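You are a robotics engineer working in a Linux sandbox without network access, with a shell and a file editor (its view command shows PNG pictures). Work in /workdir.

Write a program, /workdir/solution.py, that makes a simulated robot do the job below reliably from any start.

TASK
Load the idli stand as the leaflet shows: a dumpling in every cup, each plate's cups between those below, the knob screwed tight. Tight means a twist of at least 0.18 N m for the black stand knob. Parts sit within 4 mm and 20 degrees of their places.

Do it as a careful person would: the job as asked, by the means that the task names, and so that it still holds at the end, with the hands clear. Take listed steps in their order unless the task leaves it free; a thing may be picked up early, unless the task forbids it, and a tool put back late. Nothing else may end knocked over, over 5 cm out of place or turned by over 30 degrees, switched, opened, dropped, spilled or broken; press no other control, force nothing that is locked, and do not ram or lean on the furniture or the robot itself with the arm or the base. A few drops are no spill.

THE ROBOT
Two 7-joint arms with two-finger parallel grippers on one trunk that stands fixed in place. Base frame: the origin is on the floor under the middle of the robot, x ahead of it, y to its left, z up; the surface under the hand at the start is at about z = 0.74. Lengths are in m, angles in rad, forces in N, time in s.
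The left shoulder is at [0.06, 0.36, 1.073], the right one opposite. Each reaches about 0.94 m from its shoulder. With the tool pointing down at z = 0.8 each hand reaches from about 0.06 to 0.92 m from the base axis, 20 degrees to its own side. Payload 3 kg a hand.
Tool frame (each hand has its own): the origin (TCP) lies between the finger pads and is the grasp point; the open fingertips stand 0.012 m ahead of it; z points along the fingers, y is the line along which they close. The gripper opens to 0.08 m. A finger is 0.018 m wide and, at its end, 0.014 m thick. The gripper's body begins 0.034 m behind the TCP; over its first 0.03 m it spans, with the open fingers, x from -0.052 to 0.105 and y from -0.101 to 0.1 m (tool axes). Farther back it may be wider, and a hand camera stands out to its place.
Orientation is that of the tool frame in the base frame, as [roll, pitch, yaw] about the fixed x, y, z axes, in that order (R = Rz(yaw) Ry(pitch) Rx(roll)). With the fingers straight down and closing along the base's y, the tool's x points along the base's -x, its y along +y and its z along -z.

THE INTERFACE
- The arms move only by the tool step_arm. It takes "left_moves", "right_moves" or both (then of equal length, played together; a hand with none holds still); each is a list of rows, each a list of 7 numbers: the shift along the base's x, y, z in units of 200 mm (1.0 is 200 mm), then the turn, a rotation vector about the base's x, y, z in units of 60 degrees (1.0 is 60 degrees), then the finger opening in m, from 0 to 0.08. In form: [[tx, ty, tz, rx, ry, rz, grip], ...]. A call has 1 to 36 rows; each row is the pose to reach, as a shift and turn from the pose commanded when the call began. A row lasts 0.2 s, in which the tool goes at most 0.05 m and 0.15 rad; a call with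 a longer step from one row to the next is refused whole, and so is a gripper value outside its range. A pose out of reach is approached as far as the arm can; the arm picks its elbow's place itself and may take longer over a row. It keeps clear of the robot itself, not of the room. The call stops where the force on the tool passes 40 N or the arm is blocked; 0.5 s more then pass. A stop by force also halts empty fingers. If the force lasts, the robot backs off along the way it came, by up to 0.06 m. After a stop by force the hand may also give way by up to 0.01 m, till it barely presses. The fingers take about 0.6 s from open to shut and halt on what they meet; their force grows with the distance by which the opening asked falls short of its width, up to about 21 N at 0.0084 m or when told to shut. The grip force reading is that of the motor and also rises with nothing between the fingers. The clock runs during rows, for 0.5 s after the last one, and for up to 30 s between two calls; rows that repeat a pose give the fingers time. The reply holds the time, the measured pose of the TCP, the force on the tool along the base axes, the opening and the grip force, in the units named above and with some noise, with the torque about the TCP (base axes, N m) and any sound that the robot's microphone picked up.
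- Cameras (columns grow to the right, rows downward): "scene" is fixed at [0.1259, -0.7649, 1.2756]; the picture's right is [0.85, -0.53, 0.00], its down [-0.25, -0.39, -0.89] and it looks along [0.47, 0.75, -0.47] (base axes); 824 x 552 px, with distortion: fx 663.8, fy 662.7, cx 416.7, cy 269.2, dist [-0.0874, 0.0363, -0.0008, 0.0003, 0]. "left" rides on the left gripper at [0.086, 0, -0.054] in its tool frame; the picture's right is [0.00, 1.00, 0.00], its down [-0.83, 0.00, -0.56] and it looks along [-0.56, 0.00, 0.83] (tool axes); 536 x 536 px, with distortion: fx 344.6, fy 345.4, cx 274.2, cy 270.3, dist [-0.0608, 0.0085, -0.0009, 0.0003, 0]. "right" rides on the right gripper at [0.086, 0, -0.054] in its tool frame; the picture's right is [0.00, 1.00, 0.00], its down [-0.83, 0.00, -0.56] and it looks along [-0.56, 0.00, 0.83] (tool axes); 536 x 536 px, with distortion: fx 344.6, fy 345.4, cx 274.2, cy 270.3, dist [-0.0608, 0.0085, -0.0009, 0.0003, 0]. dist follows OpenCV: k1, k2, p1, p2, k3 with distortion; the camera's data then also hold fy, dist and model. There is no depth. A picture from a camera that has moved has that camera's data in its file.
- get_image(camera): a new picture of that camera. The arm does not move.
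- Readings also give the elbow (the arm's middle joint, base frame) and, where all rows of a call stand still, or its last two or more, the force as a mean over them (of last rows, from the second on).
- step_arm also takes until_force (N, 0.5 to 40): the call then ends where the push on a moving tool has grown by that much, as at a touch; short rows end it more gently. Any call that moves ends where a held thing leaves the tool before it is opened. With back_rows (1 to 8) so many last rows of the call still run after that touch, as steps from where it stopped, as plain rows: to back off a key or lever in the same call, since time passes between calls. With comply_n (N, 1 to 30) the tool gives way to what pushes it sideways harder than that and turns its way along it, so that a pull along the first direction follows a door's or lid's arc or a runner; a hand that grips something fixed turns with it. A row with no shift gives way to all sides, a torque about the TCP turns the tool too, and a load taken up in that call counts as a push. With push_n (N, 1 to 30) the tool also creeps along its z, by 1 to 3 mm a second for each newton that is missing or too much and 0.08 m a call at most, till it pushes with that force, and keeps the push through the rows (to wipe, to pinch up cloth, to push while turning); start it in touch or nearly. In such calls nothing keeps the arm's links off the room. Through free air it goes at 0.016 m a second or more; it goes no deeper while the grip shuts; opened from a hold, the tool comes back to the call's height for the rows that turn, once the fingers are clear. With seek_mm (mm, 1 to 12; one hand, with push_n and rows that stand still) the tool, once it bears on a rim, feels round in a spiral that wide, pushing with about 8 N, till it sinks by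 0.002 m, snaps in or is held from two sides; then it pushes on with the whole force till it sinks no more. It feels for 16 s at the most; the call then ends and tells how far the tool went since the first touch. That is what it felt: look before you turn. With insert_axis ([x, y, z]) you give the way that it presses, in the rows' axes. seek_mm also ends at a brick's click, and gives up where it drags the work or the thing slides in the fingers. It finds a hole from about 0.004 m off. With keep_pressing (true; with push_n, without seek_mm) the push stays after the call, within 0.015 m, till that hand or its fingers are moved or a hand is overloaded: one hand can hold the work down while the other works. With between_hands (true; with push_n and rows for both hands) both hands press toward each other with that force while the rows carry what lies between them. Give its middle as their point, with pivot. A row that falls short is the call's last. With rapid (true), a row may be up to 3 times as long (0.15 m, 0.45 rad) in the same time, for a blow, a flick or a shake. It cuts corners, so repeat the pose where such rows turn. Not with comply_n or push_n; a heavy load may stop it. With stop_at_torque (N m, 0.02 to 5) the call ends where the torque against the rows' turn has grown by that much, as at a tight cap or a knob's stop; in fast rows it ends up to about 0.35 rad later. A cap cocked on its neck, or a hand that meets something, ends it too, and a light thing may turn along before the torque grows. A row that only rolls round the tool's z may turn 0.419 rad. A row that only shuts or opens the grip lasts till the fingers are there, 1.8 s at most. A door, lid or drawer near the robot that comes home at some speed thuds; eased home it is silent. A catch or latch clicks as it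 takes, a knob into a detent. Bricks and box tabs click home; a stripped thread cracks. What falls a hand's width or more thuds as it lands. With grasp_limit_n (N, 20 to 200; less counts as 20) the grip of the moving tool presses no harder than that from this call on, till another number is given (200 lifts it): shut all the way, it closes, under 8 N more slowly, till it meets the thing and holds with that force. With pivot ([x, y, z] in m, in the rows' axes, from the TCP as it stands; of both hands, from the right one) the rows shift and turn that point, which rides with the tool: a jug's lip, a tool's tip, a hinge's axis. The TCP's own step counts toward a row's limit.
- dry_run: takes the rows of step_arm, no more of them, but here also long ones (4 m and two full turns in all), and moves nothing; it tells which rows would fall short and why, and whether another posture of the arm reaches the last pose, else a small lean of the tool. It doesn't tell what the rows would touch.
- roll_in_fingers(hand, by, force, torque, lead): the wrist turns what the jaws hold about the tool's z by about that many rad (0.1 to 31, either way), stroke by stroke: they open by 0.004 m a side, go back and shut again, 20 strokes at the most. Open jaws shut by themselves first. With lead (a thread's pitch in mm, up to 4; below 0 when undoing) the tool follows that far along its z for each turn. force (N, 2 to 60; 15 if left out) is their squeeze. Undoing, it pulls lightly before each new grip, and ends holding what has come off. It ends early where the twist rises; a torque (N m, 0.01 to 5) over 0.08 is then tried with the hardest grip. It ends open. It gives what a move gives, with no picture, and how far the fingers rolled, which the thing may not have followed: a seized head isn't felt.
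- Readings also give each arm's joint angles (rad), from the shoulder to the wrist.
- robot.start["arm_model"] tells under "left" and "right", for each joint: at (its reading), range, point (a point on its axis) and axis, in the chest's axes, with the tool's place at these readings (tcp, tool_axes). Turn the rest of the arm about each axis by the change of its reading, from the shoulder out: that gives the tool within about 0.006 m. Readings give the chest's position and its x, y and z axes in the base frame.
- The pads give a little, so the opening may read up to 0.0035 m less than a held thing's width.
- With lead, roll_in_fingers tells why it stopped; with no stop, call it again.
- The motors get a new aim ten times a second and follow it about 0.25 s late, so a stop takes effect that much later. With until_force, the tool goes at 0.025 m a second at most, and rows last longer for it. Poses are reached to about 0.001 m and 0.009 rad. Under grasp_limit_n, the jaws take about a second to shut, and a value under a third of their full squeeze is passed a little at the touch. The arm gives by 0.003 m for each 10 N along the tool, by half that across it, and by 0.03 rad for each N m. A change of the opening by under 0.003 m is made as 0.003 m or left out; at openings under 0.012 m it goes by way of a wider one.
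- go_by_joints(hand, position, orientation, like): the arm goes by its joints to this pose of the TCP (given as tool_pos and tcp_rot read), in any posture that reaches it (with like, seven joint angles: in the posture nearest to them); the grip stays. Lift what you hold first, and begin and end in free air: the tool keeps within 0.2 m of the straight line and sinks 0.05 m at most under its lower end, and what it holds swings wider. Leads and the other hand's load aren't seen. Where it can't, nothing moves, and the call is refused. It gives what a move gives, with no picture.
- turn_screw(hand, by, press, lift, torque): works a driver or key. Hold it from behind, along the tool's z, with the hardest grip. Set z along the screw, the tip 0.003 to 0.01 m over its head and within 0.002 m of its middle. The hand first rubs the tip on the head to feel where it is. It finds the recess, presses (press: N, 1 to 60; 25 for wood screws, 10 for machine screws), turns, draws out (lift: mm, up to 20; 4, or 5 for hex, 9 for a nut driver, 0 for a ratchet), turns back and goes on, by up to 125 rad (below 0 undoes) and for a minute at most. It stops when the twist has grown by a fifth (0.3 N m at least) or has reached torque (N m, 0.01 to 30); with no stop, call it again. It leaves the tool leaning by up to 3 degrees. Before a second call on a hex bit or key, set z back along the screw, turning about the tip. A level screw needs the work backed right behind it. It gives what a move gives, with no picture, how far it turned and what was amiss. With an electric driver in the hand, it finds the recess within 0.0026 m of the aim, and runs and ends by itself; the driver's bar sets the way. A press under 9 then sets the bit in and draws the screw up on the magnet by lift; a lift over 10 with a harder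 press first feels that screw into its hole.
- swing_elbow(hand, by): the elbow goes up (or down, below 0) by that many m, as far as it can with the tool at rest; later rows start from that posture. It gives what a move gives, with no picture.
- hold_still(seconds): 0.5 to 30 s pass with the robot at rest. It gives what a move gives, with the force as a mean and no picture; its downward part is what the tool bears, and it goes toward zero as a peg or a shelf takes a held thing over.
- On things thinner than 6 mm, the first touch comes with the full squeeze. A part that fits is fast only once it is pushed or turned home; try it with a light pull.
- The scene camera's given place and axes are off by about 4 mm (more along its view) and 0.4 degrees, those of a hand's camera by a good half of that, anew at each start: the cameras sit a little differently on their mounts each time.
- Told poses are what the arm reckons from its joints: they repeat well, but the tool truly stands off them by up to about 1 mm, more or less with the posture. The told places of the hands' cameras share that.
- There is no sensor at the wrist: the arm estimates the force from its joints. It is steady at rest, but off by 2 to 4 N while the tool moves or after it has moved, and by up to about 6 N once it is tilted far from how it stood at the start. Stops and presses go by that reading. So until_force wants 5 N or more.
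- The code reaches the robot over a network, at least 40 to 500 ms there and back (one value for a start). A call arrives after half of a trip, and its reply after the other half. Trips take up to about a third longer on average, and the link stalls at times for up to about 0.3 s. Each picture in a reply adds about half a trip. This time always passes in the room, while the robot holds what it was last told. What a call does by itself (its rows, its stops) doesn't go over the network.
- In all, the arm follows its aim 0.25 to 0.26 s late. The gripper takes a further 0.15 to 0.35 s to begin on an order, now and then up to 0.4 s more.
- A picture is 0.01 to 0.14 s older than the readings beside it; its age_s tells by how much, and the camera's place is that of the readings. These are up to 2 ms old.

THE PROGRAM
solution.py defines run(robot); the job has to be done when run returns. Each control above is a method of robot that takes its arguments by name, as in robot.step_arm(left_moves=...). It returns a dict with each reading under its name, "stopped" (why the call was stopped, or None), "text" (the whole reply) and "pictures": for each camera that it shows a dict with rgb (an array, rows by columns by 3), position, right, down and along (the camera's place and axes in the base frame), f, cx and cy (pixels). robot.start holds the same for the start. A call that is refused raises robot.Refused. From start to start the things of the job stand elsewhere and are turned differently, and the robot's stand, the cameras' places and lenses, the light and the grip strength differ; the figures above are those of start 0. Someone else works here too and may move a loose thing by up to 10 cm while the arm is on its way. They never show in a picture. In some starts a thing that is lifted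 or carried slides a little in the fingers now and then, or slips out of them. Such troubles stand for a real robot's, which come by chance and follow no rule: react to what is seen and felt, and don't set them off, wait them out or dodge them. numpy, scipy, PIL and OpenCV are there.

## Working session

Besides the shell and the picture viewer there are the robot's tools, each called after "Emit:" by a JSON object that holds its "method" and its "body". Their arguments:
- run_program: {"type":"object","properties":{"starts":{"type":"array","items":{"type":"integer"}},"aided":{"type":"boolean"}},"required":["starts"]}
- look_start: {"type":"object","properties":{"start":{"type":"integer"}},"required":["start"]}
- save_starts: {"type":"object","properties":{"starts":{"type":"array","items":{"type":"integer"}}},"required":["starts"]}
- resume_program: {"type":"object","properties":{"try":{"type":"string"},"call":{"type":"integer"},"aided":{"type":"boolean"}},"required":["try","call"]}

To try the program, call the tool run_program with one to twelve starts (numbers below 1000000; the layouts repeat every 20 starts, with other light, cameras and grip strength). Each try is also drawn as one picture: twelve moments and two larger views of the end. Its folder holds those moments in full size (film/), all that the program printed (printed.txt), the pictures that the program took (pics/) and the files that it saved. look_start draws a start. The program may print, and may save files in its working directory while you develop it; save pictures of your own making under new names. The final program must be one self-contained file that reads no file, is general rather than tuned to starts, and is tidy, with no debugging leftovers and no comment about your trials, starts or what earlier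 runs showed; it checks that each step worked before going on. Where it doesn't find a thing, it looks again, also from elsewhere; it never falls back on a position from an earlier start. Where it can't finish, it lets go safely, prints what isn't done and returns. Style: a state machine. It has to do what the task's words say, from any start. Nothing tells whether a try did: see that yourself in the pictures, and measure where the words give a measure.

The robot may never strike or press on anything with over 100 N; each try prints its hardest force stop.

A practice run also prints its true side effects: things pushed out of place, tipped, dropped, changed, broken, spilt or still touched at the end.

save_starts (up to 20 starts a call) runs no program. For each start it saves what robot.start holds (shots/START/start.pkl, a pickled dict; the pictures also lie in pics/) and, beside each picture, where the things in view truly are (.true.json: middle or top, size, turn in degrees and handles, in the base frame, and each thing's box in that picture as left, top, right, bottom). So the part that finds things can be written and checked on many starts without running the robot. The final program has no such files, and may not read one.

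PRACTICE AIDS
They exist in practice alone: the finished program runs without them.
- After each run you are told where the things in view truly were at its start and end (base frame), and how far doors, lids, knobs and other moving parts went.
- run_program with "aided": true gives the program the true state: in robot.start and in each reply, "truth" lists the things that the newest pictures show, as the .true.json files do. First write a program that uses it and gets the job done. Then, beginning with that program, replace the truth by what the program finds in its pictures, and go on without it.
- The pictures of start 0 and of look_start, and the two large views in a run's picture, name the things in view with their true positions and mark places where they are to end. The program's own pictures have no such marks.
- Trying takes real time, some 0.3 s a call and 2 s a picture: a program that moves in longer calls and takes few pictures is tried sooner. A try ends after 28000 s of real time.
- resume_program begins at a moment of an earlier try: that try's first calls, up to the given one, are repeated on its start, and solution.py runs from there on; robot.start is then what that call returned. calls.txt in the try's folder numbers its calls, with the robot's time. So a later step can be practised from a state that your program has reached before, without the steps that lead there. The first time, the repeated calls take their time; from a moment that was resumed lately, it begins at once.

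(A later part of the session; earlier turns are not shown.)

```bash
cd /workdir; cat src/c_arm.py
```

```text
from b_things import *

# A hand pose is (x, y, z, yaw, lean): the fingers point down, lean raises the
# camera's side, and the wrist then stands off toward yaw.
CAMERA, CAMERA_SIGHT = np.array([0.086, 0.0, -0.054]), np.array([-0.562, 0.0, 0.827])
CAMERA_DOWN = deg(34)
TRAVEL = ROD_TOP + 0.055
TWIST_STEP = 0.06
GIVE = 0.0003
ELBOW_UP = [-0.35, -0.6, 0.0, 2.6, 0.0, 1.1, -0.35]


def attitude(yaw, lean):
    return Rotation.from_euler("yz", [lean, yaw]).as_matrix() @ np.diag([-1.0, 1.0, -1.0])


def hand_pose(point, yaw, lean, local=np.zeros(3)):
    """The pose that brings a point of the tool frame to a point of the room."""
    return np.r_[np.asarray(point)[:3] - attitude(yaw, lean) @ local, yaw, lean]


def at_height(pose, z):
    return np.r_[pose[:2], z, pose[3:]]


def hand_boxes(opening):
    """The hand as boxes (low corner, high corner) in the tool frame."""
    inner = opening / 2
    boxes = [((-0.023, -0.102, -0.046), (0.023, 0.102, -0.034)), ((-0.032, -0.102, -0.107), (0.032, 0.102, -0.046)),
             ((-0.055, -0.03, -0.085), (-0.03, 0.03, -0.042)), ((0.03, -0.006, -0.1), (0.075, 0.006, -0.062)),
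             ((0.07, -0.02, -0.087), (0.112, 0.02, -0.046))]
    boxes += [((-x, -y, -0.25), (x, y, -0.107)) for x, y in ((0.046, 0.018), (0.018, 0.046), (0.036, 0.036))]
    for half, thick, back, front in ((0.009, 0.015, -0.012, 0.012), (0.011, 0.028, -0.034, -0.012)):
        boxes += [((-half, inner, back), (half, inner + thick, front)),
                  ((-half, -inner - thick, back), (half, -inner, front))]
    return np.array(boxes)


class Trouble(Exception):
    """A step did not go as planned."""


class Arm:
    def __init__(self, robot, side):
        self.robot, self.side = robot, side
        self.sign = 1 if side == "left" else -1
        self.shoulder = np.add(robot.start["chest position"], robot.start["arm_model"][side]["point"][0])
        self.mount = np.zeros(6)
        self.table = 0.74
        self.opening, self.gripping = 0.08, False
        self.read(robot.start)
        self.aim = self.pos, self.axes

    def read(self, reply):
        self.reply = reply
        self.pos = np.array(reply[self.side + "_tool_pos"], float)
        self.axes = Rotation.from_euler("xyz", reply[self.side + "_tcp_rot"]).as_matrix()
        self.gap = reply[self.side + "_finger_gap"]
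        self.squeeze = reply[self.side + "_gripper_force"]
        self.lift = reply[self.side + "_contact_force"][2]
        self.joints = np.array(reply[self.side + "_joint angles"])

    @property
    def pose(self):
        """The pose last commanded, with the yaw inside the wrist's range."""
        pos, axes = self.aim
        middle = -self.sign * deg(65)
        yaw = middle + wrap(np.arctan2(-axes[0, 1], axes[1, 1]) - middle)
        return np.r_[pos, yaw, np.arctan2(axes[2, 0], -axes[2, 2])]

    def point(self, local):
        return self.pos + self.axes @ local

    def play(self, poses, openings=None, **guard):
        pos, axes = self.aim
        rows = [[*(pose[:3] - pos) / 0.2, *Rotation.from_matrix(attitude(*pose[3:]) @ axes.T).as_rotvec() / deg(60),
                 opening] for pose, opening in zip(poses, openings or [self.opening] * len(poses))]
        self.read(self.robot.step_arm(**{self.side + "_moves": np.array(rows).tolist()}, **guard))
        self.aim = poses[-1][:3], attitude(*poses[-1][3:])
        stopped = self.reply["stopped"]
        if not stopped and np.linalg.norm(self.pos - self.aim[0]) > 0.01:
            stopped = "the pose was not reached"
        if stopped:
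            self.aim = self.pos, self.axes
        return stopped

    def try_move(self, *poses, step=0.045, **guard):
        """Goes through the poses in straight legs; tells why it stopped, if it did."""
        path, here = [], self.pose
        for pose in poses:
            leg = pose - here
            count = int(max(np.linalg.norm(leg[:3]) / step, np.linalg.norm(leg[3:]) / 0.125)) + 1
            path += [here] * bool(path) + list(np.linspace(here, pose, count + 1)[1:])
            here = pose
        for first in range(0, len(path), 24):
            stopped = self.play(path[first:first + 24], **guard)
            if stopped:
                return stopped
        return None

    def move(self, *poses, **options):
        stopped = self.try_move(*poses, **options)
        if stopped:
            raise Trouble(f"the {self.side} arm stopped: {stopped}")

    def feel_down(self, pose, step=0.006, force=7):
        """Lowers the hand gently; tells whether it got there without meeting anything."""
        for _ in range(2):
            stopped = self.try_move(pose, step=step, until_force=force)
            if not stopped or self.pos[2] < pose[2] + 0.002:
                return True
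            if self.lift > 3:
                break
        return False

    def rise(self):
        """Straight up to the height that clears the rod, the first of it slowly."""
        height = self.table + TRAVEL
        if self.pose[2] < height - 0.001:
            self.move(at_height(self.pose, min(self.pose[2] + 0.02, height)), at_height(self.pose, height), step=0.033)

    def travel(self, pose):
        """Up to the height that clears the rod, across, and down to the pose."""
        height = self.table + TRAVEL
        self.rise()
        self.move(*[at_height(pose, height)] * bool(pose[2] < height - 0.001), pose)

    def set_fingers(self, opening, rows=1):
        self.opening = opening
        self.play([self.pose] * rows)

    def close_firmly(self):
        self.gripping = True
        self.set_fingers(0.0)
        self.set_fingers(0.0, 2)

    def wedge_onto(self, pose, opening):
        """Takes a soft thing by sliding the fingers down over it; tells whether they got there.

        Jaws that are held off the asked opening squeeze hard. So they are set in
        free air, and the order is then eased by too little for them to follow.
        """
        self.set_fingers(opening)
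        self.set_fingers(opening)
        self.opening, self.gripping = self.gap + 0.0014, True
        return self.feel_down(at_height(pose, pose[2] + 0.019)) and self.feel_down(pose, 0.0025, 13)

    def loosen(self):
        if self.gripping:
            self.set_fingers(self.gap + 0.01)
            self.set_fingers(self.opening, 2)
            self.gripping = False

    def run_down(self, height):
        """Spins a nut down its thread until it bears, taking hold no lower than height. The fingers end open."""
        left = 50.0
        for _ in range(6):
            if self.pos[2] < height and not self.gripping:
                self.move(at_height(self.pose, height))
            self.read(self.robot.roll_in_fingers(hand=self.side, by=min(left, 30), force=15, torque=0.08, lead=1.0))
            self.aim, self.opening, self.gripping = (self.pos, self.axes), self.gap, False
            left -= abs(self.reply["fingers rolled"])
            if self.reply["stopped"] or left < 1:
                break

    def twist(self, **guard):
        """Turns the hand a step clockwise; gives the moment that it then feels against the turn."""
        poses = self.pose - np.outer([0.5, 1, 1, 1], (0, 0, 0, TWIST_STEP, 0))
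        stopped = self.play(poses, **guard)
        if stopped:
            raise Trouble(f"the {self.side} arm stopped: {stopped}")
        return self.reply[self.side + "_moment"][2]

    def steer(self, local, point):
        """The pose that takes a point of the tool to the given point, going by where it is now."""
        return self.pose + np.r_[point - self.point(local), 0, 0]

    def look(self):
        picture = self.robot.get_image(camera=self.side)["pictures"][self.side]
        return View(picture, self.pos, self.axes, self.gap, self.mount)

    def posture(self, pose):
        """With the elbow up: the wrist's place, the arm's stretch, and the wrist's twist, bend and roll."""
        axes = attitude(*pose[3:])
        tool, flange = axes[:, 2], pose[:3] - 0.207 * axes[:, 2]
        bearing = np.arctan2(*(flange - self.shoulder)[1::-1])
        outward = straight = unit(heading(bearing) - (heading(bearing) @ tool) * tool)
        for _ in range(4):
            wrist = flange - 0.088 * outward
            stretch, way = np.linalg.norm(wrist - self.shoulder), unit(wrist - self.shoulder)
            dip = np.arccos(np.clip((stretch ** 2 + 0.393 ** 2 - 0.327 ** 2) / (0.786 * stretch), -1, 1)) + deg(12)
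            forearm = np.cos(dip) * way - np.sin(dip) * unit(UP - way[2] * way)
            if pose[4] > deg(1):
                outward = unit(forearm - (forearm @ tool) * tool)
        roll = np.arctan2(-outward @ axes[:, 1], -outward @ axes[:, 0])
        roll = pose[3] - bearing + wrap(roll - pose[3] + bearing)
        twist = np.arccos(np.clip(outward @ straight, -1, 1))
        return wrist, stretch, twist, np.arccos(forearm @ tool), self.sign * roll

    def strain(self, *poses):
        """How awkward the poses are for the arm; infinite if one is out of its range."""
        worst = 0.0
        for pose in poses:
            _, stretch, twist, bend, roll = self.posture(pose)
            if not (0.22 < stretch < 0.705 and twist < 1.4 and -3.4 < roll < 1.85):
                return np.inf
            worst = max(worst, max(stretch - 0.64, 0) / 0.04 + max(0.4 - bend, 0) / 0.3 + max(twist - 0.8, 0) / 0.3
                        + max(abs(roll + 0.78) - 2.0, 0) / 0.4 + 0.1 * abs(roll))
        return worst

    def yaws(self):
        return self.sign * deg(np.arange(-230, 101, 5))

    def peer(self, point, distance, lean, yaws=None):
        """The easiest pose from which the camera looks at a point."""
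        poses = [hand_pose(point, yaw, lean, CAMERA + distance * CAMERA_SIGHT)
                 for yaw in (self.yaws() if yaws is None else yaws)]
        now = self.pose[3]
        return min(poses, key=lambda pose: self.strain(pose) + 0.2 * abs(pose[3] - now))

    def has_drifted(self):
        """Whether the elbow has wandered so far that the shoulder may come to the end of its range."""
        return abs(self.joints[2]) > 0.9

    def park(self):
        """Takes the hand off to its own side and sets the elbow upright."""
        self.rise()
        self.move(np.array([*(self.shoulder[:2] + (0.33, self.sign * 0.12)), self.table + 0.36, 0.0, 0.0]))
        if abs(self.joints[2]) > 0.4:
            self.read(self.robot.go_by_joints(hand=self.side, position=self.pos.tolist(),
                                              orientation=self.reply[self.side + "_tcp_rot"], like=ELBOW_UP))
            self.aim = self.pos, self.axes
```

```bash
cd /workdir; cat src/d_scene.py
```

```text
from c_arm import *

PLATE_COUNT = 4
KINDS = (PLATES, SPACERS, DUMPLINGS, KNOBS)


def balls_at(kind, pose):
    return kind.balls + np.r_[pose[:3], 0]


class Scene:
    """What is known of the table: the loose parts, the stand and what is on it.

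    A cap is what sits on a plate's hub: a spacer or, on the last plate, the knob.
    """

    def __init__(self):
        self.loose = {kind: [] for kind in KINDS}
        self.tray_spots = np.zeros((0, 3))
        self.back = None
        self.stand = None
        self.plates = self.caps = 0
        self.top_yaw = self.due_yaw = 0.0
        self.filled = [False] * 3

    def seat(self, tier):
        """The height of a plate's foot on the stand."""
        return self.stand[2] + FIRST_SEAT + tier * TIER

    def top_plate(self):
        return upright(*self.stand[:2], self.seat(self.plates - 1), self.top_yaw)

    def next_yaw(self):
        """The yaw at which a further plate has its cups between those below."""
        return self.top_yaw + CUP_TURN / 2 if self.plates else 0.0

    def stagger_error(self):
        return wrap(self.top_yaw - self.due_yaw, CUP_TURN)

    def cup(self, index):
        """Where a dumpling stands in a cup of the top plate."""
        return upright(*self.top_plate()[:3] + CUP_CIRCLE * heading(self.top_yaw + index * CUP_TURN) + CUP_FLOOR * UP)

    def cap(self):
        """Where the cap of the top plate stands."""
        return self.top_plate() + upright(0, 0, HUB_TOP)

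    def top_load(self):
        """Whether each cup of the top plate holds a dumpling, and its hub a cap."""
        return [*self.filled, self.caps == self.plates]

    def read_top(self, view):
        """The same as a picture shows it."""
        balls = [settle([view], DUMPLING, self.cup(index), 0.004) for index in range(3)]
        if self.plates < PLATE_COUNT:
            capped = view.match(COLLAR, lattice(self.cap(), x=(0.001, 0.0005), y=(0.001, 0.0005))).max() > 0.4
        else:
            capped = is_knob(view, best_of([view], KNOB, lattice(self.cap(), x=(0.002, 0.001), y=(0.002, 0.001), z=(0.006, 0.001))))
        return [*(is_dumpling(view, ball) for ball in balls), capped]

    def behind_stand(self, view, pose):
        """Whether the stand or its load is in the line of sight to a place."""
        if self.stand is None:
            return False
        line = np.linspace(pose[:3] + 0.02 * UP, view.eye, 100)
        radius, top = (PLATE_RADIUS, self.seat(self.plates) - 0.004) if self.plates else (STAND_RADIUS, pose[2] + 0.025)
        return bool(np.any((apart(line, self.stand) < radius) & (line[:, 2] < top)))

    def in_plain_sight(self, view, kind, pose):
        steep = apart(view.eye, pose) < 0.75 * (view.eye[2] - pose[2])
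        return steep and not self.behind_stand(view, pose) and view.shows(kind.outline.placed(pose, view.eye)[0][0]).all()

    def in_bounds(self, pose):
        return 0.2 < pose[0] < (self.back or 0.85) and abs(pose[1]) < 0.75

    def note(self, view, table):
        """Brings the loose parts up to date with a picture."""
        for kind in KINDS:
            found = [pose for pose in kind.find(view, table + TRAY)
                     if self.in_bounds(pose) and not self.behind_stand(view, pose)]
            if kind is PLATES:
                found = [pose for pose in found if self.stand is None or apart(pose, self.stand) > 0.05]
            else:
                found = [pose if self.on_tray(pose) else settle([view], kind.outline, pose - upright(0, 0, TRAY), 0.005)
                         for pose in found if self.on_tray(pose) or not is_glint(view, pose)]
            unseen = [pose for pose in self.loose[kind] if not self.in_plain_sight(view, kind, pose)]
            self.loose[kind] = distinct(found + unseen, 0.9 * max(kind.width, 0.12 * (kind is PLATES)))
        for kind in KINDS[1:]:
            self.loose[kind] = [pose for pose in self.loose[kind]
                                if all(apart(pose, plate) > PLATE_RADIUS - 0.01 for plate in self.loose[PLATES])]

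    def on_tray(self, pose):
        """Whether there is tray on all sides of a place."""
        offsets = self.tray_spots[apart(self.tray_spots, pose) < 0.05, :2] - pose[:2]
        return len({tuple(side) for side in offsets[abs(offsets).min(1) > 0.003] > 0}) == 4

    def note_trays(self, view, table):
        spots = lattice(upright(*view.eye[:2].round(2), table + TRAY_RIM), x=(0.25, 0.005), y=(0.25, 0.005))[:, :3]
        colours = view.colours(spots)
        self.tray_spots = np.vstack([self.tray_spots, spots[view.shows(spots)][is_red(colours) | is_green(colours)]])

    def set_back(self):
        """The hands keep in front of a slope that rises from just behind the farthest part."""
        plates = max(pose[0] for pose in self.loose[PLATES]) + 0.1
        for kind in KINDS[1:]:
            self.loose[kind] = [pose for pose in self.loose[kind] if pose[0] < plates]
        self.back = max([plates] + [pose[0] + 0.05 for pose in self.loose[DUMPLINGS]])

    def nearest(self, kind, point, within):
        pose = min(self.loose[kind], key=lambda pose: apart(pose, point), default=None)
        return pose if pose is not None and apart(pose, point) < within else None

    def forget(self, kind, point):
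        self.loose[kind] = [pose for pose in self.loose[kind] if apart(pose, point) > kind.width / 2]

    def obstacles(self, skip=None):
        """Everything as balls (x, y, z, radius), but for the loose part at skip."""
        balls = [balls_at(kind, pose) for kind in KINDS for pose in self.loose[kind]
                 if skip is None or apart(pose, skip) > 0.008]
        x, y, table = self.stand[:3]
        balls += [disc(STAND_RADIUS, 0.004, 0.006) + (x, y, table, 0),
                  [(x, y, table + z, 0.003) for z in np.arange(ROD_TOP, 0, -0.004)]]
        for tier in range(self.plates):
            balls.append(balls_at(PLATES, upright(x, y, self.seat(tier))))
        balls += [balls_at(DUMPLINGS, self.cup(index)) for index in range(3) if self.filled[index]]
        if skip is not None and skip[2] < table + TRAY / 2:
            rim = self.tray_spots[apart(self.tray_spots, skip) < 0.06]
            balls.append(np.insert(rim - 0.002 * UP, 3, 0.002, axis=1))
        return np.vstack(balls)

    def clearance(self, arm, pose, opening, balls):
        """The least room between the hand at a pose and the balls or the slope at the back."""
        axes, boxes, wrist = attitude(*pose[3:]), hand_boxes(opening), arm.posture(pose)[0]
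        balls = balls[apart(balls, pose) < 0.3]
        local = ((balls[:, :3] - pose[:3]) @ axes)[:, None]
        outside = np.maximum(np.maximum(boxes[:, 0] - local, local - boxes[:, 1]), 0)
        to_hand = np.linalg.norm(outside, axis=2).min(1)
        to_wrist = np.linalg.norm(balls[:, :3] - wrist, axis=1) - 0.075
        slope = unit(np.array([1.0, 0.0, -0.45]))
        reach = np.maximum(boxes[:, 0] * (slope @ axes), boxes[:, 1] * (slope @ axes)).sum(1).max()
        to_back = slope @ ((self.back, 0, arm.table) - pose[:3]) - reach
        return min(np.min(np.minimum(to_hand, to_wrist) - balls[:, 3], initial=1.0), to_back)
```

```bash
cd /workdir; cat src/e_job.py
```

```text
from d_scene import *

HOVER = 0.045
ROD_VIEW = 0.115
DUMPLING_GRIP = 0.0348
TWIST_STEPS, TWIST_PUSH = 30, 0.66
MOST_STEPS, MOST_TROUBLES = 220, 14


def crowding(clearance):
    return np.inf if clearance < 0.001 else max(0.014 - clearance, 0) / 0.003


def is_tight(twists):
    """The moments are noisy, so a short run of them has to lie well over 0.18 N m, a long one a little."""
    return any(len(twists) >= count and np.mean(twists[-count:]) > least for count, least in ((8, 0.25), (16, 0.21)))


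class Load:
    """A part that an arm is to take, or holds."""

    def __init__(self, kind, arm, source, grasp, end_yaw):
        self.kind, self.arm, self.source, self.grasp, self.end_yaw = kind, arm, source, grasp, end_yaw
        self.local = None
        self.tries = 0

    def pose(self):
        """Where the held part is now."""
        return upright(*self.arm.point(self.local), self.source[3] + self.arm.pose[3] - self.grasp[3])


class Job:
    """The state machine: each state is a method that returns the next one."""

    def __init__(self, robot):
        self.robot = robot
        self.arms = [Arm(robot, "left"), Arm(robot, "right")]
        self.scene = Scene()
        self.uncalibrated = list(self.arms)
        self.load = None
        self.placed = None
        self.failed_grasps = []
        self.knob_tight = False

    def run(self):
        state, steps, troubles = self.start, 0, 0
        while state:
            steps += 1
            if steps > MOST_STEPS or troubles > MOST_TROUBLES:
                state = self.finish
            try:
                state = state()
            except (Trouble, self.robot.Refused) as trouble:
                print(f"{state.__name__}: {trouble}")
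                troubles += 1
                state = None if state == self.finish else self.recover

    # Looking

    def use(self, arm):
        """Gives the table to this arm."""
        if arm is not self.arm or arm.has_drifted():
            self.arm.park()
            self.arm = arm
        if self.scene.stand is not None:
            self.scene.stand[2] = arm.table

    def look_from(self, pose):
        self.arm.travel(pose)
        return self.arm.look()

    def overviews(self):
        """Pictures from above that cover this arm's side of the table."""
        arm = self.arm
        for x, y in ((0.48, 0.42), (0.63, 0.42), (0.63, 0.12), (0.48, 0.12)):
            yield self.look_from(arm.peer((x, arm.sign * y, arm.table), 0.4, deg(24), arm.sign * deg([0, 15, 30])))

    def sight_stand(self, view):
        """Finds the stand, by its top plate once it has one. Gives that plate's or the stand's pose."""
        scene, table = self.scene, self.arm.table
        if scene.plates:
            guesses = [scene.top_plate(), *view.search(RIM, scene.top_plate()[2], 0.45, 4)]
            fits = (fit_plate(view, guess) for guess in guesses if apart(guess, scene.stand) < 0.125)
            pose = next((fit for fit in fits if is_plate(view, fit) and abs(fit[2] - guesses[0][2]) < 0.007), None)
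        else:
            fits = [settle([view], BASE, guess, 0.004) for guess in view.search(FOOT, table, 0.45, 8)]
            fits = [fit for fit in fits if scene.in_bounds(fit) and view.match(BASE, fit)[0] > 0.55]
            pose = max(fits, key=lambda fit: view.match(BASE, fit)[0], default=None)
        if pose is not None:
            scene.stand = upright(*pose[:2], table)
            if scene.plates:
                scene.top_yaw += wrap(pose[3] - scene.top_yaw, CUP_TURN)
        return pose

    def stand_views(self):
        """Slanted pictures of the stand from its three sides, so that the rod falls between two cups."""
        scene, arm = self.scene, self.arm
        yaws = [yaw for yaw in arm.yaws() if abs(wrap(yaw - scene.top_yaw, CUP_TURN)) > deg(48)]
        for _ in range(3):
            point = np.r_[scene.stand[:2], scene.seat(max(scene.plates - 1, 0)) + PLATE_FACE]
            pose = arm.peer(point, 0.29, deg(8), yaws)
            if np.isfinite(arm.strain(pose)):
                yield self.look_from(pose)
            yaws = [yaw for yaw in yaws if abs(wrap(yaw - pose[3])) > deg(40)]

    def sight_rod(self, view, far):
        """Fits the rod's tip near where the stand is thought to be."""
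        poses = lattice(self.scene.stand, x=(far, 0.0004), y=(far, 0.0004))
        scores = (view.match(TIP, poses) + view.match(ROD, poses)) / 2 - (apart(poses, self.scene.stand) / 0.007) ** 2
        return refine([view], ROD, poses[scores.argmax()], [0, 1])

    def sight_load(self, view):
        """Measures how a plate or spacer has slid and turned in the fingers."""
        load, arm, outline = self.load, self.arm, self.load.kind.outline
        guess, spans, free = load.pose(), dict(x=(0.002, 0.001), y=(0.002, 0.001), z=(0.008, 0.001)), [0, 1, 2]
        if load.kind is PLATES:
            spans["yaw"], free = (deg(16), deg(1)), [0, 1, 2, 3, 4, 5]
        pose = refine([view], outline, best_of([view], outline, lattice(guess - upright(0, 0, 0.004), **spans)), free)
        self.log("load", load.kind.name, (pose - guess)[:3] @ attitude(arm.pose[3], 0) * 1e3, np.degrees(pose - guess)[3:], view.match(outline, pose))
        if view.match(outline, pose)[0] > 0.42:
            load.local = (pose[:3] - arm.pos) @ arm.axes
            load.source[3] += pose[3] - guess[3]

    def shows_dumpling(self, view):
        """Whether a dumpling is seen between the fingers."""
        pose = settle([view], DUMPLING, self.load.pose(), 0.004)
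        self.log("held", dumpling_likeness(view, pose), self.arm.gap, self.arm.squeeze, (pose - self.load.pose())[:2] * 1e3)
        return dumpling_likeness(view, pose) > 0.2

    # Planning

    def wanted(self):
        """The kind of part that the leaflet calls for next, if any."""
        scene = self.scene
        if scene.plates == scene.caps:
            return PLATES if scene.plates < PLATE_COUNT else None
        if not all(scene.filled):
            return DUMPLINGS
        return SPACERS if scene.plates < PLATE_COUNT else KNOBS

    def rod_route(self, yaw, lean):
        """The poses from which to see the rod and to go down it."""
        stand = self.scene.stand
        over = hand_pose(stand[:3] + TRAVEL * UP, yaw, lean)
        view = over + np.r_[(ROD_VIEW if lean > deg(20) else 0.04) * heading(yaw), 0, 0]
        return view, over, at_height(over, self.scene.seat(self.scene.caps) + 0.04)

    def cup_plan(self, arm):
        """The cost, cup and hand pose of the easiest way to fill a cup."""
        scene, options = self.scene, []
        balls = scene.obstacles()
        balls = balls[balls[:, 2] > scene.top_plate()[2] + 0.008]
        for index in (index for index in range(3) if not scene.filled[index]):
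            for lean in deg([12, 0, 22]):
                for yaw in arm.yaws():
                    pose = hand_pose(scene.cup(index)[:3] + 0.0265 * UP, yaw, lean)
                    strain = arm.strain(pose, at_height(pose, arm.table + TRAVEL))
                    if np.isfinite(strain):
                        options.append((strain + crowding(scene.clearance(arm, pose, 0.048, balls)), index, pose))
        return min(options, key=lambda option: option[0], default=(np.inf, None, None))

    def grasp_plan(self, kind, arm, source):
        """The cost and the plan of the easiest way for an arm to bring a part to the rod."""
        scene, balls, options = self.scene, self.scene.obstacles(skip=source), []
        for rank, lean in enumerate(kind.leans):
            at_rod = {}
            if kind is not DUMPLINGS:
                at_rod = {yaw: arm.strain(*self.rod_route(yaw, lean)) for yaw in arm.yaws()}
            for yaw in arm.yaws():
                grasp = hand_pose(source[:3] + kind.grip_height * UP, yaw, lean)
                cost = arm.strain(grasp, at_height(grasp, arm.table + TRAVEL))
                if not np.isfinite(cost):
                    continue
                cost += crowding(scene.clearance(arm, grasp, kind.opening, balls))
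                cost += 3 * sum(apart(grasp, failed) < 0.02 and abs(wrap(yaw - failed[3], np.pi)) < deg(40)
                                for failed in self.failed_grasps)
                if kind is PLATES:
                    turn = wrap(scene.next_yaw() - source[3], CUP_TURN)
                    ends = [yaw + turn + n * CUP_TURN for n in (-1, 0, 1)]
                    ends = {end: arm.strain(*self.rod_route(end, lean)) for end in ends}
                else:
                    ends = at_rod or {yaw: 0.0}
                end = min(ends, key=lambda end: ends[end] + 0.15 * abs(end - yaw))
                cost += ends[end] + 0.15 * abs(end - yaw) + (0.3 if kind is DUMPLINGS else 5.0) * rank
                options.append((cost, Load(kind, arm, source, grasp, end)))
        return min(options, key=lambda option: option[0], default=(np.inf, None))

    def choose(self, kind):
        """The part to take next: spacers that the growing stack would hem in come first."""
        scene = self.scene

        def side(pose):
            return self.arms[0 if pose[1] > scene.stand[1] else 1]

        def order(pose):
            hemmed_in = kind is not PLATES and apart(pose, scene.stand) < 0.13
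            strayed = kind is DUMPLINGS and pose[2] < self.arm.table + TRAY / 2
            return not hemmed_in, strayed, not hemmed_in and side(pose) is not self.arm, apart(pose, scene.stand)

        options = []
        for pose in sorted(scene.loose[kind], key=order):
            between = abs(pose[1] - scene.stand[1]) < 0.15
            plans = [self.grasp_plan(kind, arm, pose) for arm in (self.arms if between else [side(pose)])]
            options.append(min(plans, key=lambda plan: plan[0] + 0.5 * (plan[1] is None or plan[1].arm is not self.arm)))
            if options[-1][0] < (np.inf if not order(pose)[0] else 3.0):
                return options[-1][1]
        cost, load = min(options, key=lambda option: option[0], default=(np.inf, None))
        if not np.isfinite(cost):
            raise Trouble(f"no {kind.name} is seen where it can be gripped")
        return load

    # States

    def start(self):
        self.arms[1].park()
        return self.calibrate

    def calibrate(self):
        """Finds how an arm's camera sits, and the table's height, from views of a plate."""
        self.use(self.uncalibrated[0])
        arm = self.arm
        plates = next(filter(None, (find_plates(view, arm.table + TRAY) for view in self.overviews())), None)
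        if not plates:
            raise Trouble("no plate is seen")
        plate = min(plates, key=lambda pose: apart(pose, arm.shoulder))
        views, poses = [], []
        for distance, yaw, lean in ((0.28, 0, 34), (0.19, 50, 34), (0.19, -90, 34), (0.19, -20, 34), (0.2, -20, 5)):
            arm.move(arm.peer(plate[:3] + PLATE_FACE * UP, distance, deg(lean), [arm.sign * deg(yaw)]))
            views.append(arm.look())
            plate = min(find_plates(views[-1], plate[2]), key=lambda pose: apart(pose, plate), default=None)
            if plate is None:
                raise Trouble("the plate is no longer in sight")
            poses.append(plate)
        mount, plate, misfit = calibrate(views, poses)
        self.log("calib", arm.side, mount * 1e3, plate[2], misfit)
        if misfit > 1.2:
            raise Trouble("the views of the plate disagree")
        arm.mount, arm.table = mount, plate[2] - TRAY
        self.uncalibrated.pop(0)
        return self.calibrate if self.uncalibrated else self.survey

    def survey(self):
        """Maps the whole table."""
        scene, stand_seen = self.scene, False
        scene.tray_spots = scene.tray_spots[:0]
        for arm in sorted(self.arms, key=lambda arm: arm is not self.arm):
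            self.use(arm)
            for view in self.overviews():
                stand_seen = stand_seen or self.sight_stand(view) is not None
                scene.note_trays(view, arm.table)
                scene.note(view, arm.table)
        if not stand_seen:
            raise Trouble("the stand is not seen")
        if scene.back is None:
            scene.set_back()
        self.log("survey", {k.name: len(v) for k, v in scene.loose.items()}, scene.stand[:3], scene.back)
        return self.inspect

    def inspect(self):
        """Checks on the stand itself what has been done; where it is not as expected, three views decide."""
        scene, readings = self.scene, []
        placed, self.placed = self.placed, None
        for view in self.stand_views():
            if self.sight_stand(view) is None:
                continue
            scene.note(view, self.arm.table)
            if not scene.plates:
                return self.approach
            if placed is PLATES and scene.plates > 1 and abs(scene.stagger_error()) > deg(9):
                return self.turn_plate
            readings.append(scene.read_top(view))
            self.log("inspect", placed and placed.name, *self.dev_top(view))
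            if readings[-1] == scene.top_load():
                return self.approach if self.wanted() else self.finish if self.knob_tight else self.tighten
        if readings:
            *scene.filled, capped = (np.mean(readings, 0) + 0.01 * np.array(scene.top_load()) > 0.5).tolist()
            scene.caps = scene.plates - 1 + capped
            return self.survey
        if placed is PLATES:
            scene.plates -= 1
            scene.filled = [scene.plates > 0] * 3
        raise Trouble("the stand is not as expected")

    def approach(self):
        """Goes over the next part and looks at it again from close by."""
        scene, kind = self.scene, self.wanted()
        load, count = self.choose(kind), len(scene.loose[kind])
        arm = load.arm
        self.use(arm)
        arm.opening = kind.opening
        view = self.look_from(at_height(load.grasp, load.grasp[2] + HOVER))
        scene.note(view, arm.table)
        seen = scene.nearest(kind, load.source, 0.008)
        self.log("approach", kind.name, arm.side, load.source[:4], np.degrees(load.grasp[3:]), np.degrees(load.end_yaw), None if seen is None else (seen - load.source)[:4] * 1e3)
        if seen is None and len(scene.loose[kind]) >= count:
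            return self.approach
        if seen is None or not kind.is_there(view, seen):
            scene.forget(kind, load.source)
            raise Trouble(f"the {kind.name} is not where it was")
        load.source, load.grasp = seen, hand_pose(seen[:3] + kind.grip_height * UP, *load.grasp[3:])
        if scene.clearance(arm, load.grasp, kind.opening, scene.obstacles(skip=seen)) < 0.001:
            return self.approach
        self.load = load
        return self.grip

    def reach(self, pose, kind):
        """Lowers the open fingers round a part on the rod."""
        arm = self.arm
        arm.opening = kind.opening
        arm.travel(at_height(pose, arm.table + TRAVEL))
        if not arm.feel_down(pose):
            raise Trouble(f"the fingers met something on the way down to the {kind.name}")

    def close_on(self, kind):
        arm = self.arm
        arm.close_firmly()
        self.log("grip", kind.name, arm.gap, arm.opening, arm.squeeze, arm.pos * 1e3)
        if not kind.width - 0.0045 < arm.gap < kind.width + 0.002:
            raise Trouble(f"the fingers did not close on the {kind.name}")

    def grip(self):
        load, arm, kind = self.load, self.arm, self.load.kind
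        arm.move(at_height(load.grasp, load.grasp[2] + 0.028))
        if not (arm.wedge_onto(load.grasp, DUMPLING_GRIP) if kind is DUMPLINGS else arm.feel_down(load.grasp)):
            raise Trouble(f"the fingers met something on the way down to the {kind.name}")
        if kind is not DUMPLINGS:
            self.close_on(kind)
        self.log("grip" if kind is DUMPLINGS else "down", kind.name, arm.gap, arm.opening, arm.squeeze, arm.lift, (arm.pos - load.grasp[:3]) * 1e3)
        load.local = (load.source[:3] - arm.pos) @ arm.axes * (1, 0, 1)
        self.scene.forget(kind, load.source)
        arm.rise()
        return self.fill_cup if kind is DUMPLINGS else self.sight

    def fill_cup(self):
        load, arm, scene = self.load, self.arm, self.scene
        cost, index, pose = self.cup_plan(arm)
        if not np.isfinite(cost):
            raise Trouble("no cup can be reached")
        view = self.look_from(at_height(pose, arm.table + TRAVEL))
        if not self.shows_dumpling(view):
            raise Trouble("the dumpling is not in the fingers")
        view.hide(DUMPLING.placed(load.pose(), view.eye)[0][0])
        before = scene.cup(index)
        if self.sight_stand(view) is None:
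            raise Trouble("the top plate is not seen")
        self.log("cup", index, cost, np.degrees(pose[3:]), (scene.cup(index) - before)[:3] * 1e3)
        if apart(scene.cup(index), before) > 0.004:
            return self.fill_cup
        pose[:2] = (scene.cup(index)[:3] - attitude(*pose[3:]) @ load.local)[:2]
        arm.move(at_height(pose, arm.pose[2]), at_height(pose, pose[2] + 0.02))
        if not arm.feel_down(pose) and arm.pos[2] > pose[2] + 0.008:
            raise Trouble("the hand met something over the cup")
        scene.filled[index] = True
        return self.release

    def sight(self):
        """Looks at the rod past the held part."""
        load, arm, scene = self.load, self.arm, self.scene
        view = self.look_from(self.rod_route(load.end_yaw, load.grasp[4])[0])
        if load.kind is not KNOBS:
            self.sight_load(view)
        if load.kind is PLATES:
            view.hide(load.pose()[:3] + arc(PLATE_RADIUS + 0.002, PLATE_FACE, 48)[:, :3])
        before = scene.stand
        plate_seen = scene.plates > 0 and self.sight_stand(view) is not None
        if apart(scene.stand, before) > 0.01:
            return self.sight
        rod = self.sight_rod(view, 0.002 if plate_seen else 0.005)
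        self.log("rod", plate_seen, (scene.stand - before)[:2] * 1e3, (rod - scene.stand)[:2] * 1e3, view.match(TIP, rod), view.match(SHAFT, rod))
        if not plate_seen and max(view.match(TIP, rod), view.match(SHAFT, rod)) < 0.48:
            raise Trouble("the rod is not seen")
        if load.kind is PLATES:
            load.end_yaw += wrap(scene.next_yaw() - load.pose()[3], CUP_TURN)
        scene.stand = rod
        return self.screw_on if load.kind is KNOBS else self.thread

    def poke(self, mouth, aim):
        """Lowers a bore's mouth onto a point; tells how far it sank below that."""
        arm = self.arm
        for height in (0.007, 0.003):
            arm.move(arm.steer(mouth, aim + height * UP))
        arm.feel_down(arm.steer(mouth, aim - 0.01 * UP))
        self.log("poke", (arm.point(mouth) - aim) * 1e3, arm.reply[arm.side + "_contact_force"])
        return aim[2] - arm.point(mouth)[2]

    def find_rod(self, mouth, depth):
        """Feels for the rod's tip with a bore, until that sinks by depth or clearly deeper than beside the rod."""
        load, arm = self.load, self.arm
        tip = self.scene.stand[:3] + ROD_TOP * UP
        arm.move(hand_pose(np.r_[tip[:2], arm.point(mouth)[2]], load.end_yaw, load.grasp[4], mouth))
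        aims, felt = [tip, *(tip + 0.002 * heading(deg(np.arange(0, 360, 60))))], []
        for _ in range(len(aims)):
            aim = aims.pop(0)
            sunk = self.poke(mouth, aim)
            if sunk > depth or any(sunk > other + 0.003 for other, _ in felt):
                return
            aims = [place for other, place in felt if other > sunk + 0.003][-1:] + aims
            felt.append((sunk, aim))
            arm.move(at_height(arm.pose, arm.pose[2] + 0.006))
        raise Trouble(f"the {load.kind.name} does not go onto the rod")

    def thread(self):
        """Slips a plate or spacer over the rod and takes it down as far as the hand can go."""
        load, arm, scene = self.load, self.arm, self.scene
        lean = load.grasp[4]
        self.find_rod(load.local + (HUB_FOOT if load.kind is PLATES else 0.0) * attitude(0, lean)[2], 0.006)
        seat = scene.seat(scene.plates) if load.kind is PLATES else scene.cap()[2]
        lowest = scene.stand[2] + ROD_TOP - (0.093 if lean > deg(20) else 0.03)
        pose = at_height(arm.pose, max(arm.pose[2] + seat + 0.0015 - load.pose()[2], lowest))
        ok = arm.feel_down(pose)
        self.log("down", ok, (arm.pos - pose[:3]) * 1e3, arm.reply["stopped"], arm.reply[arm.side + "_contact_force"])
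        if load.kind is PLATES:
            scene.due_yaw, scene.top_yaw = scene.next_yaw(), load.pose()[3]
            scene.plates, scene.filled = scene.plates + 1, [False] * 3
        else:
            scene.caps += 1
        return self.release

    def let_go(self):
        """Opens the fingers, if they are closed, and takes the hand straight up."""
        arm = self.arm
        arm.loosen()
        self.load = None
        arm.rise()
        arm.opening = 0.08

    def release(self):
        self.placed = self.load.kind
        self.let_go()
        return self.inspect

    def turn_plate(self):
        """Turns the top plate by its hub until its cups lie between those below."""
        arm, scene = self.arm, self.scene
        plate, turn = scene.top_plate(), np.array([0, 0, 0, -scene.stagger_error(), 0])
        poses = [hand_pose(plate[:3] + PLATES.grip_height * UP, yaw, PLATES.leans[0]) for yaw in arm.yaws()]
        self.reach(min(poses, key=lambda pose: arm.strain(pose, pose + turn, at_height(pose, arm.table + TRAVEL))), PLATES)
        self.close_on(PLATES)
        arm.move(arm.pose + turn)
        self.let_go()
        self.placed = PLATES
        return self.inspect

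    def screw_on(self):
        """Sets the knob on the rod and spins it down to the top plate."""
        self.find_rod(self.load.local, 0.0015)
        self.load, self.scene.caps = None, PLATE_COUNT
        self.arm.run_down(self.scene.cap()[2] + 0.0315)
        self.log("rolled", self.arm.pos * 1e3, self.arm.reply["stopped"])
        return self.inspect

    def grip_knob(self):
        """Closes on the knob on the rod; gives the moment felt in a turn with the fingers still open."""
        arm, point = self.arm, self.scene.cap()[:3] + 0.029 * UP
        poses = [hand_pose(point, yaw, 0.0) for yaw in arm.yaws()]
        start = min(poses, key=lambda pose: arm.strain(pose, pose - (0, 0, 0, TWIST_STEPS * TWIST_STEP, 0)))
        self.reach(start, KNOBS)
        idle = [arm.twist() for _ in range(TWIST_STEPS)]
        self.log("idle", arm.side, np.degrees(start[3]), np.mean(idle), np.std(idle), np.array(idle))
        arm.move(start)
        self.close_on(KNOBS)
        return np.mean(idle)

    def tighten(self):
        """Turns the knob tight, pressing down so that the stand does not turn along."""
        arm, twists = self.arm, []
        idle = self.grip_knob()
        push, lowest = TWIST_PUSH * min(arm.squeeze, 24), arm.pos[2] - 0.0045
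        arm.play([arm.pose] * 10, push_n=push)
        while not is_tight(twists) and len(twists) < TWIST_STEPS and arm.pos[2] > lowest:
            twists.append(arm.twist(push_n=push) - idle)
            self.log("twist", twists[-1], np.mean(twists[-8:]), arm.pos[2] * 1e3, arm.lift, arm.gap)
        arm.move(at_height(arm.pose, arm.pose[2] + GIVE * push))
        arm.loosen()
        arm.aim = arm.pos, arm.axes
        self.log("eased", arm.pos[2] * 1e3, arm.lift)
        self.knob_tight = is_tight(twists)
        if self.knob_tight:
            return self.inspect
        if np.mean(twists[-12:]) < 0.08:
            arm.run_down(self.scene.cap()[2] + 0.0315)
        raise Trouble("the knob is not tight yet")

    def put_back(self):
        """Sets the held part down where it came from."""
        arm, grasp = self.arm, self.load.grasp
        arm.travel(at_height(grasp, grasp[2] + HOVER))
        arm.feel_down(grasp)
        self.let_go()
        return self.survey

    def holds(self):
        """Whether a part is in the fingers."""
        load, arm = self.load, self.arm
        if load is None or load.local is None:
            return False
        arm.set_fingers(arm.opening, 2)
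        return self.shows_dumpling(arm.look()) if load.kind is DUMPLINGS else arm.gap > load.kind.width / 2

    def recover(self):
        """Gets clear, then tries again with a held part or else looks over the table anew."""
        load, arm = self.load, self.arm
        if self.holds():
            self.use(arm)
            load.tries += 1
            if load.tries > 2:
                return self.put_back
            return self.fill_cup if load.kind is DUMPLINGS else self.sight
        if load:
            self.failed_grasps.append(load.grasp)
        self.let_go()
        return self.calibrate if self.uncalibrated else self.survey

    def finish(self):
        """Tells what is not done, sets down what is held and takes the hands away."""
        scene = self.scene
        if not self.knob_tight:
            dumplings = 3 * max(scene.plates - 1, 0) + sum(scene.filled)
            print(f"Not done: the stand holds {scene.plates} of {PLATE_COUNT} plates, {dumplings} of "
                  f"{3 * PLATE_COUNT} dumplings and {scene.caps} of {PLATE_COUNT - 1} spacers; the knob is not tight.")
        if self.holds():
            self.put_back()
        self.let_go()
        self.arm.park()


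def run(robot):
    Job(robot).run()
```

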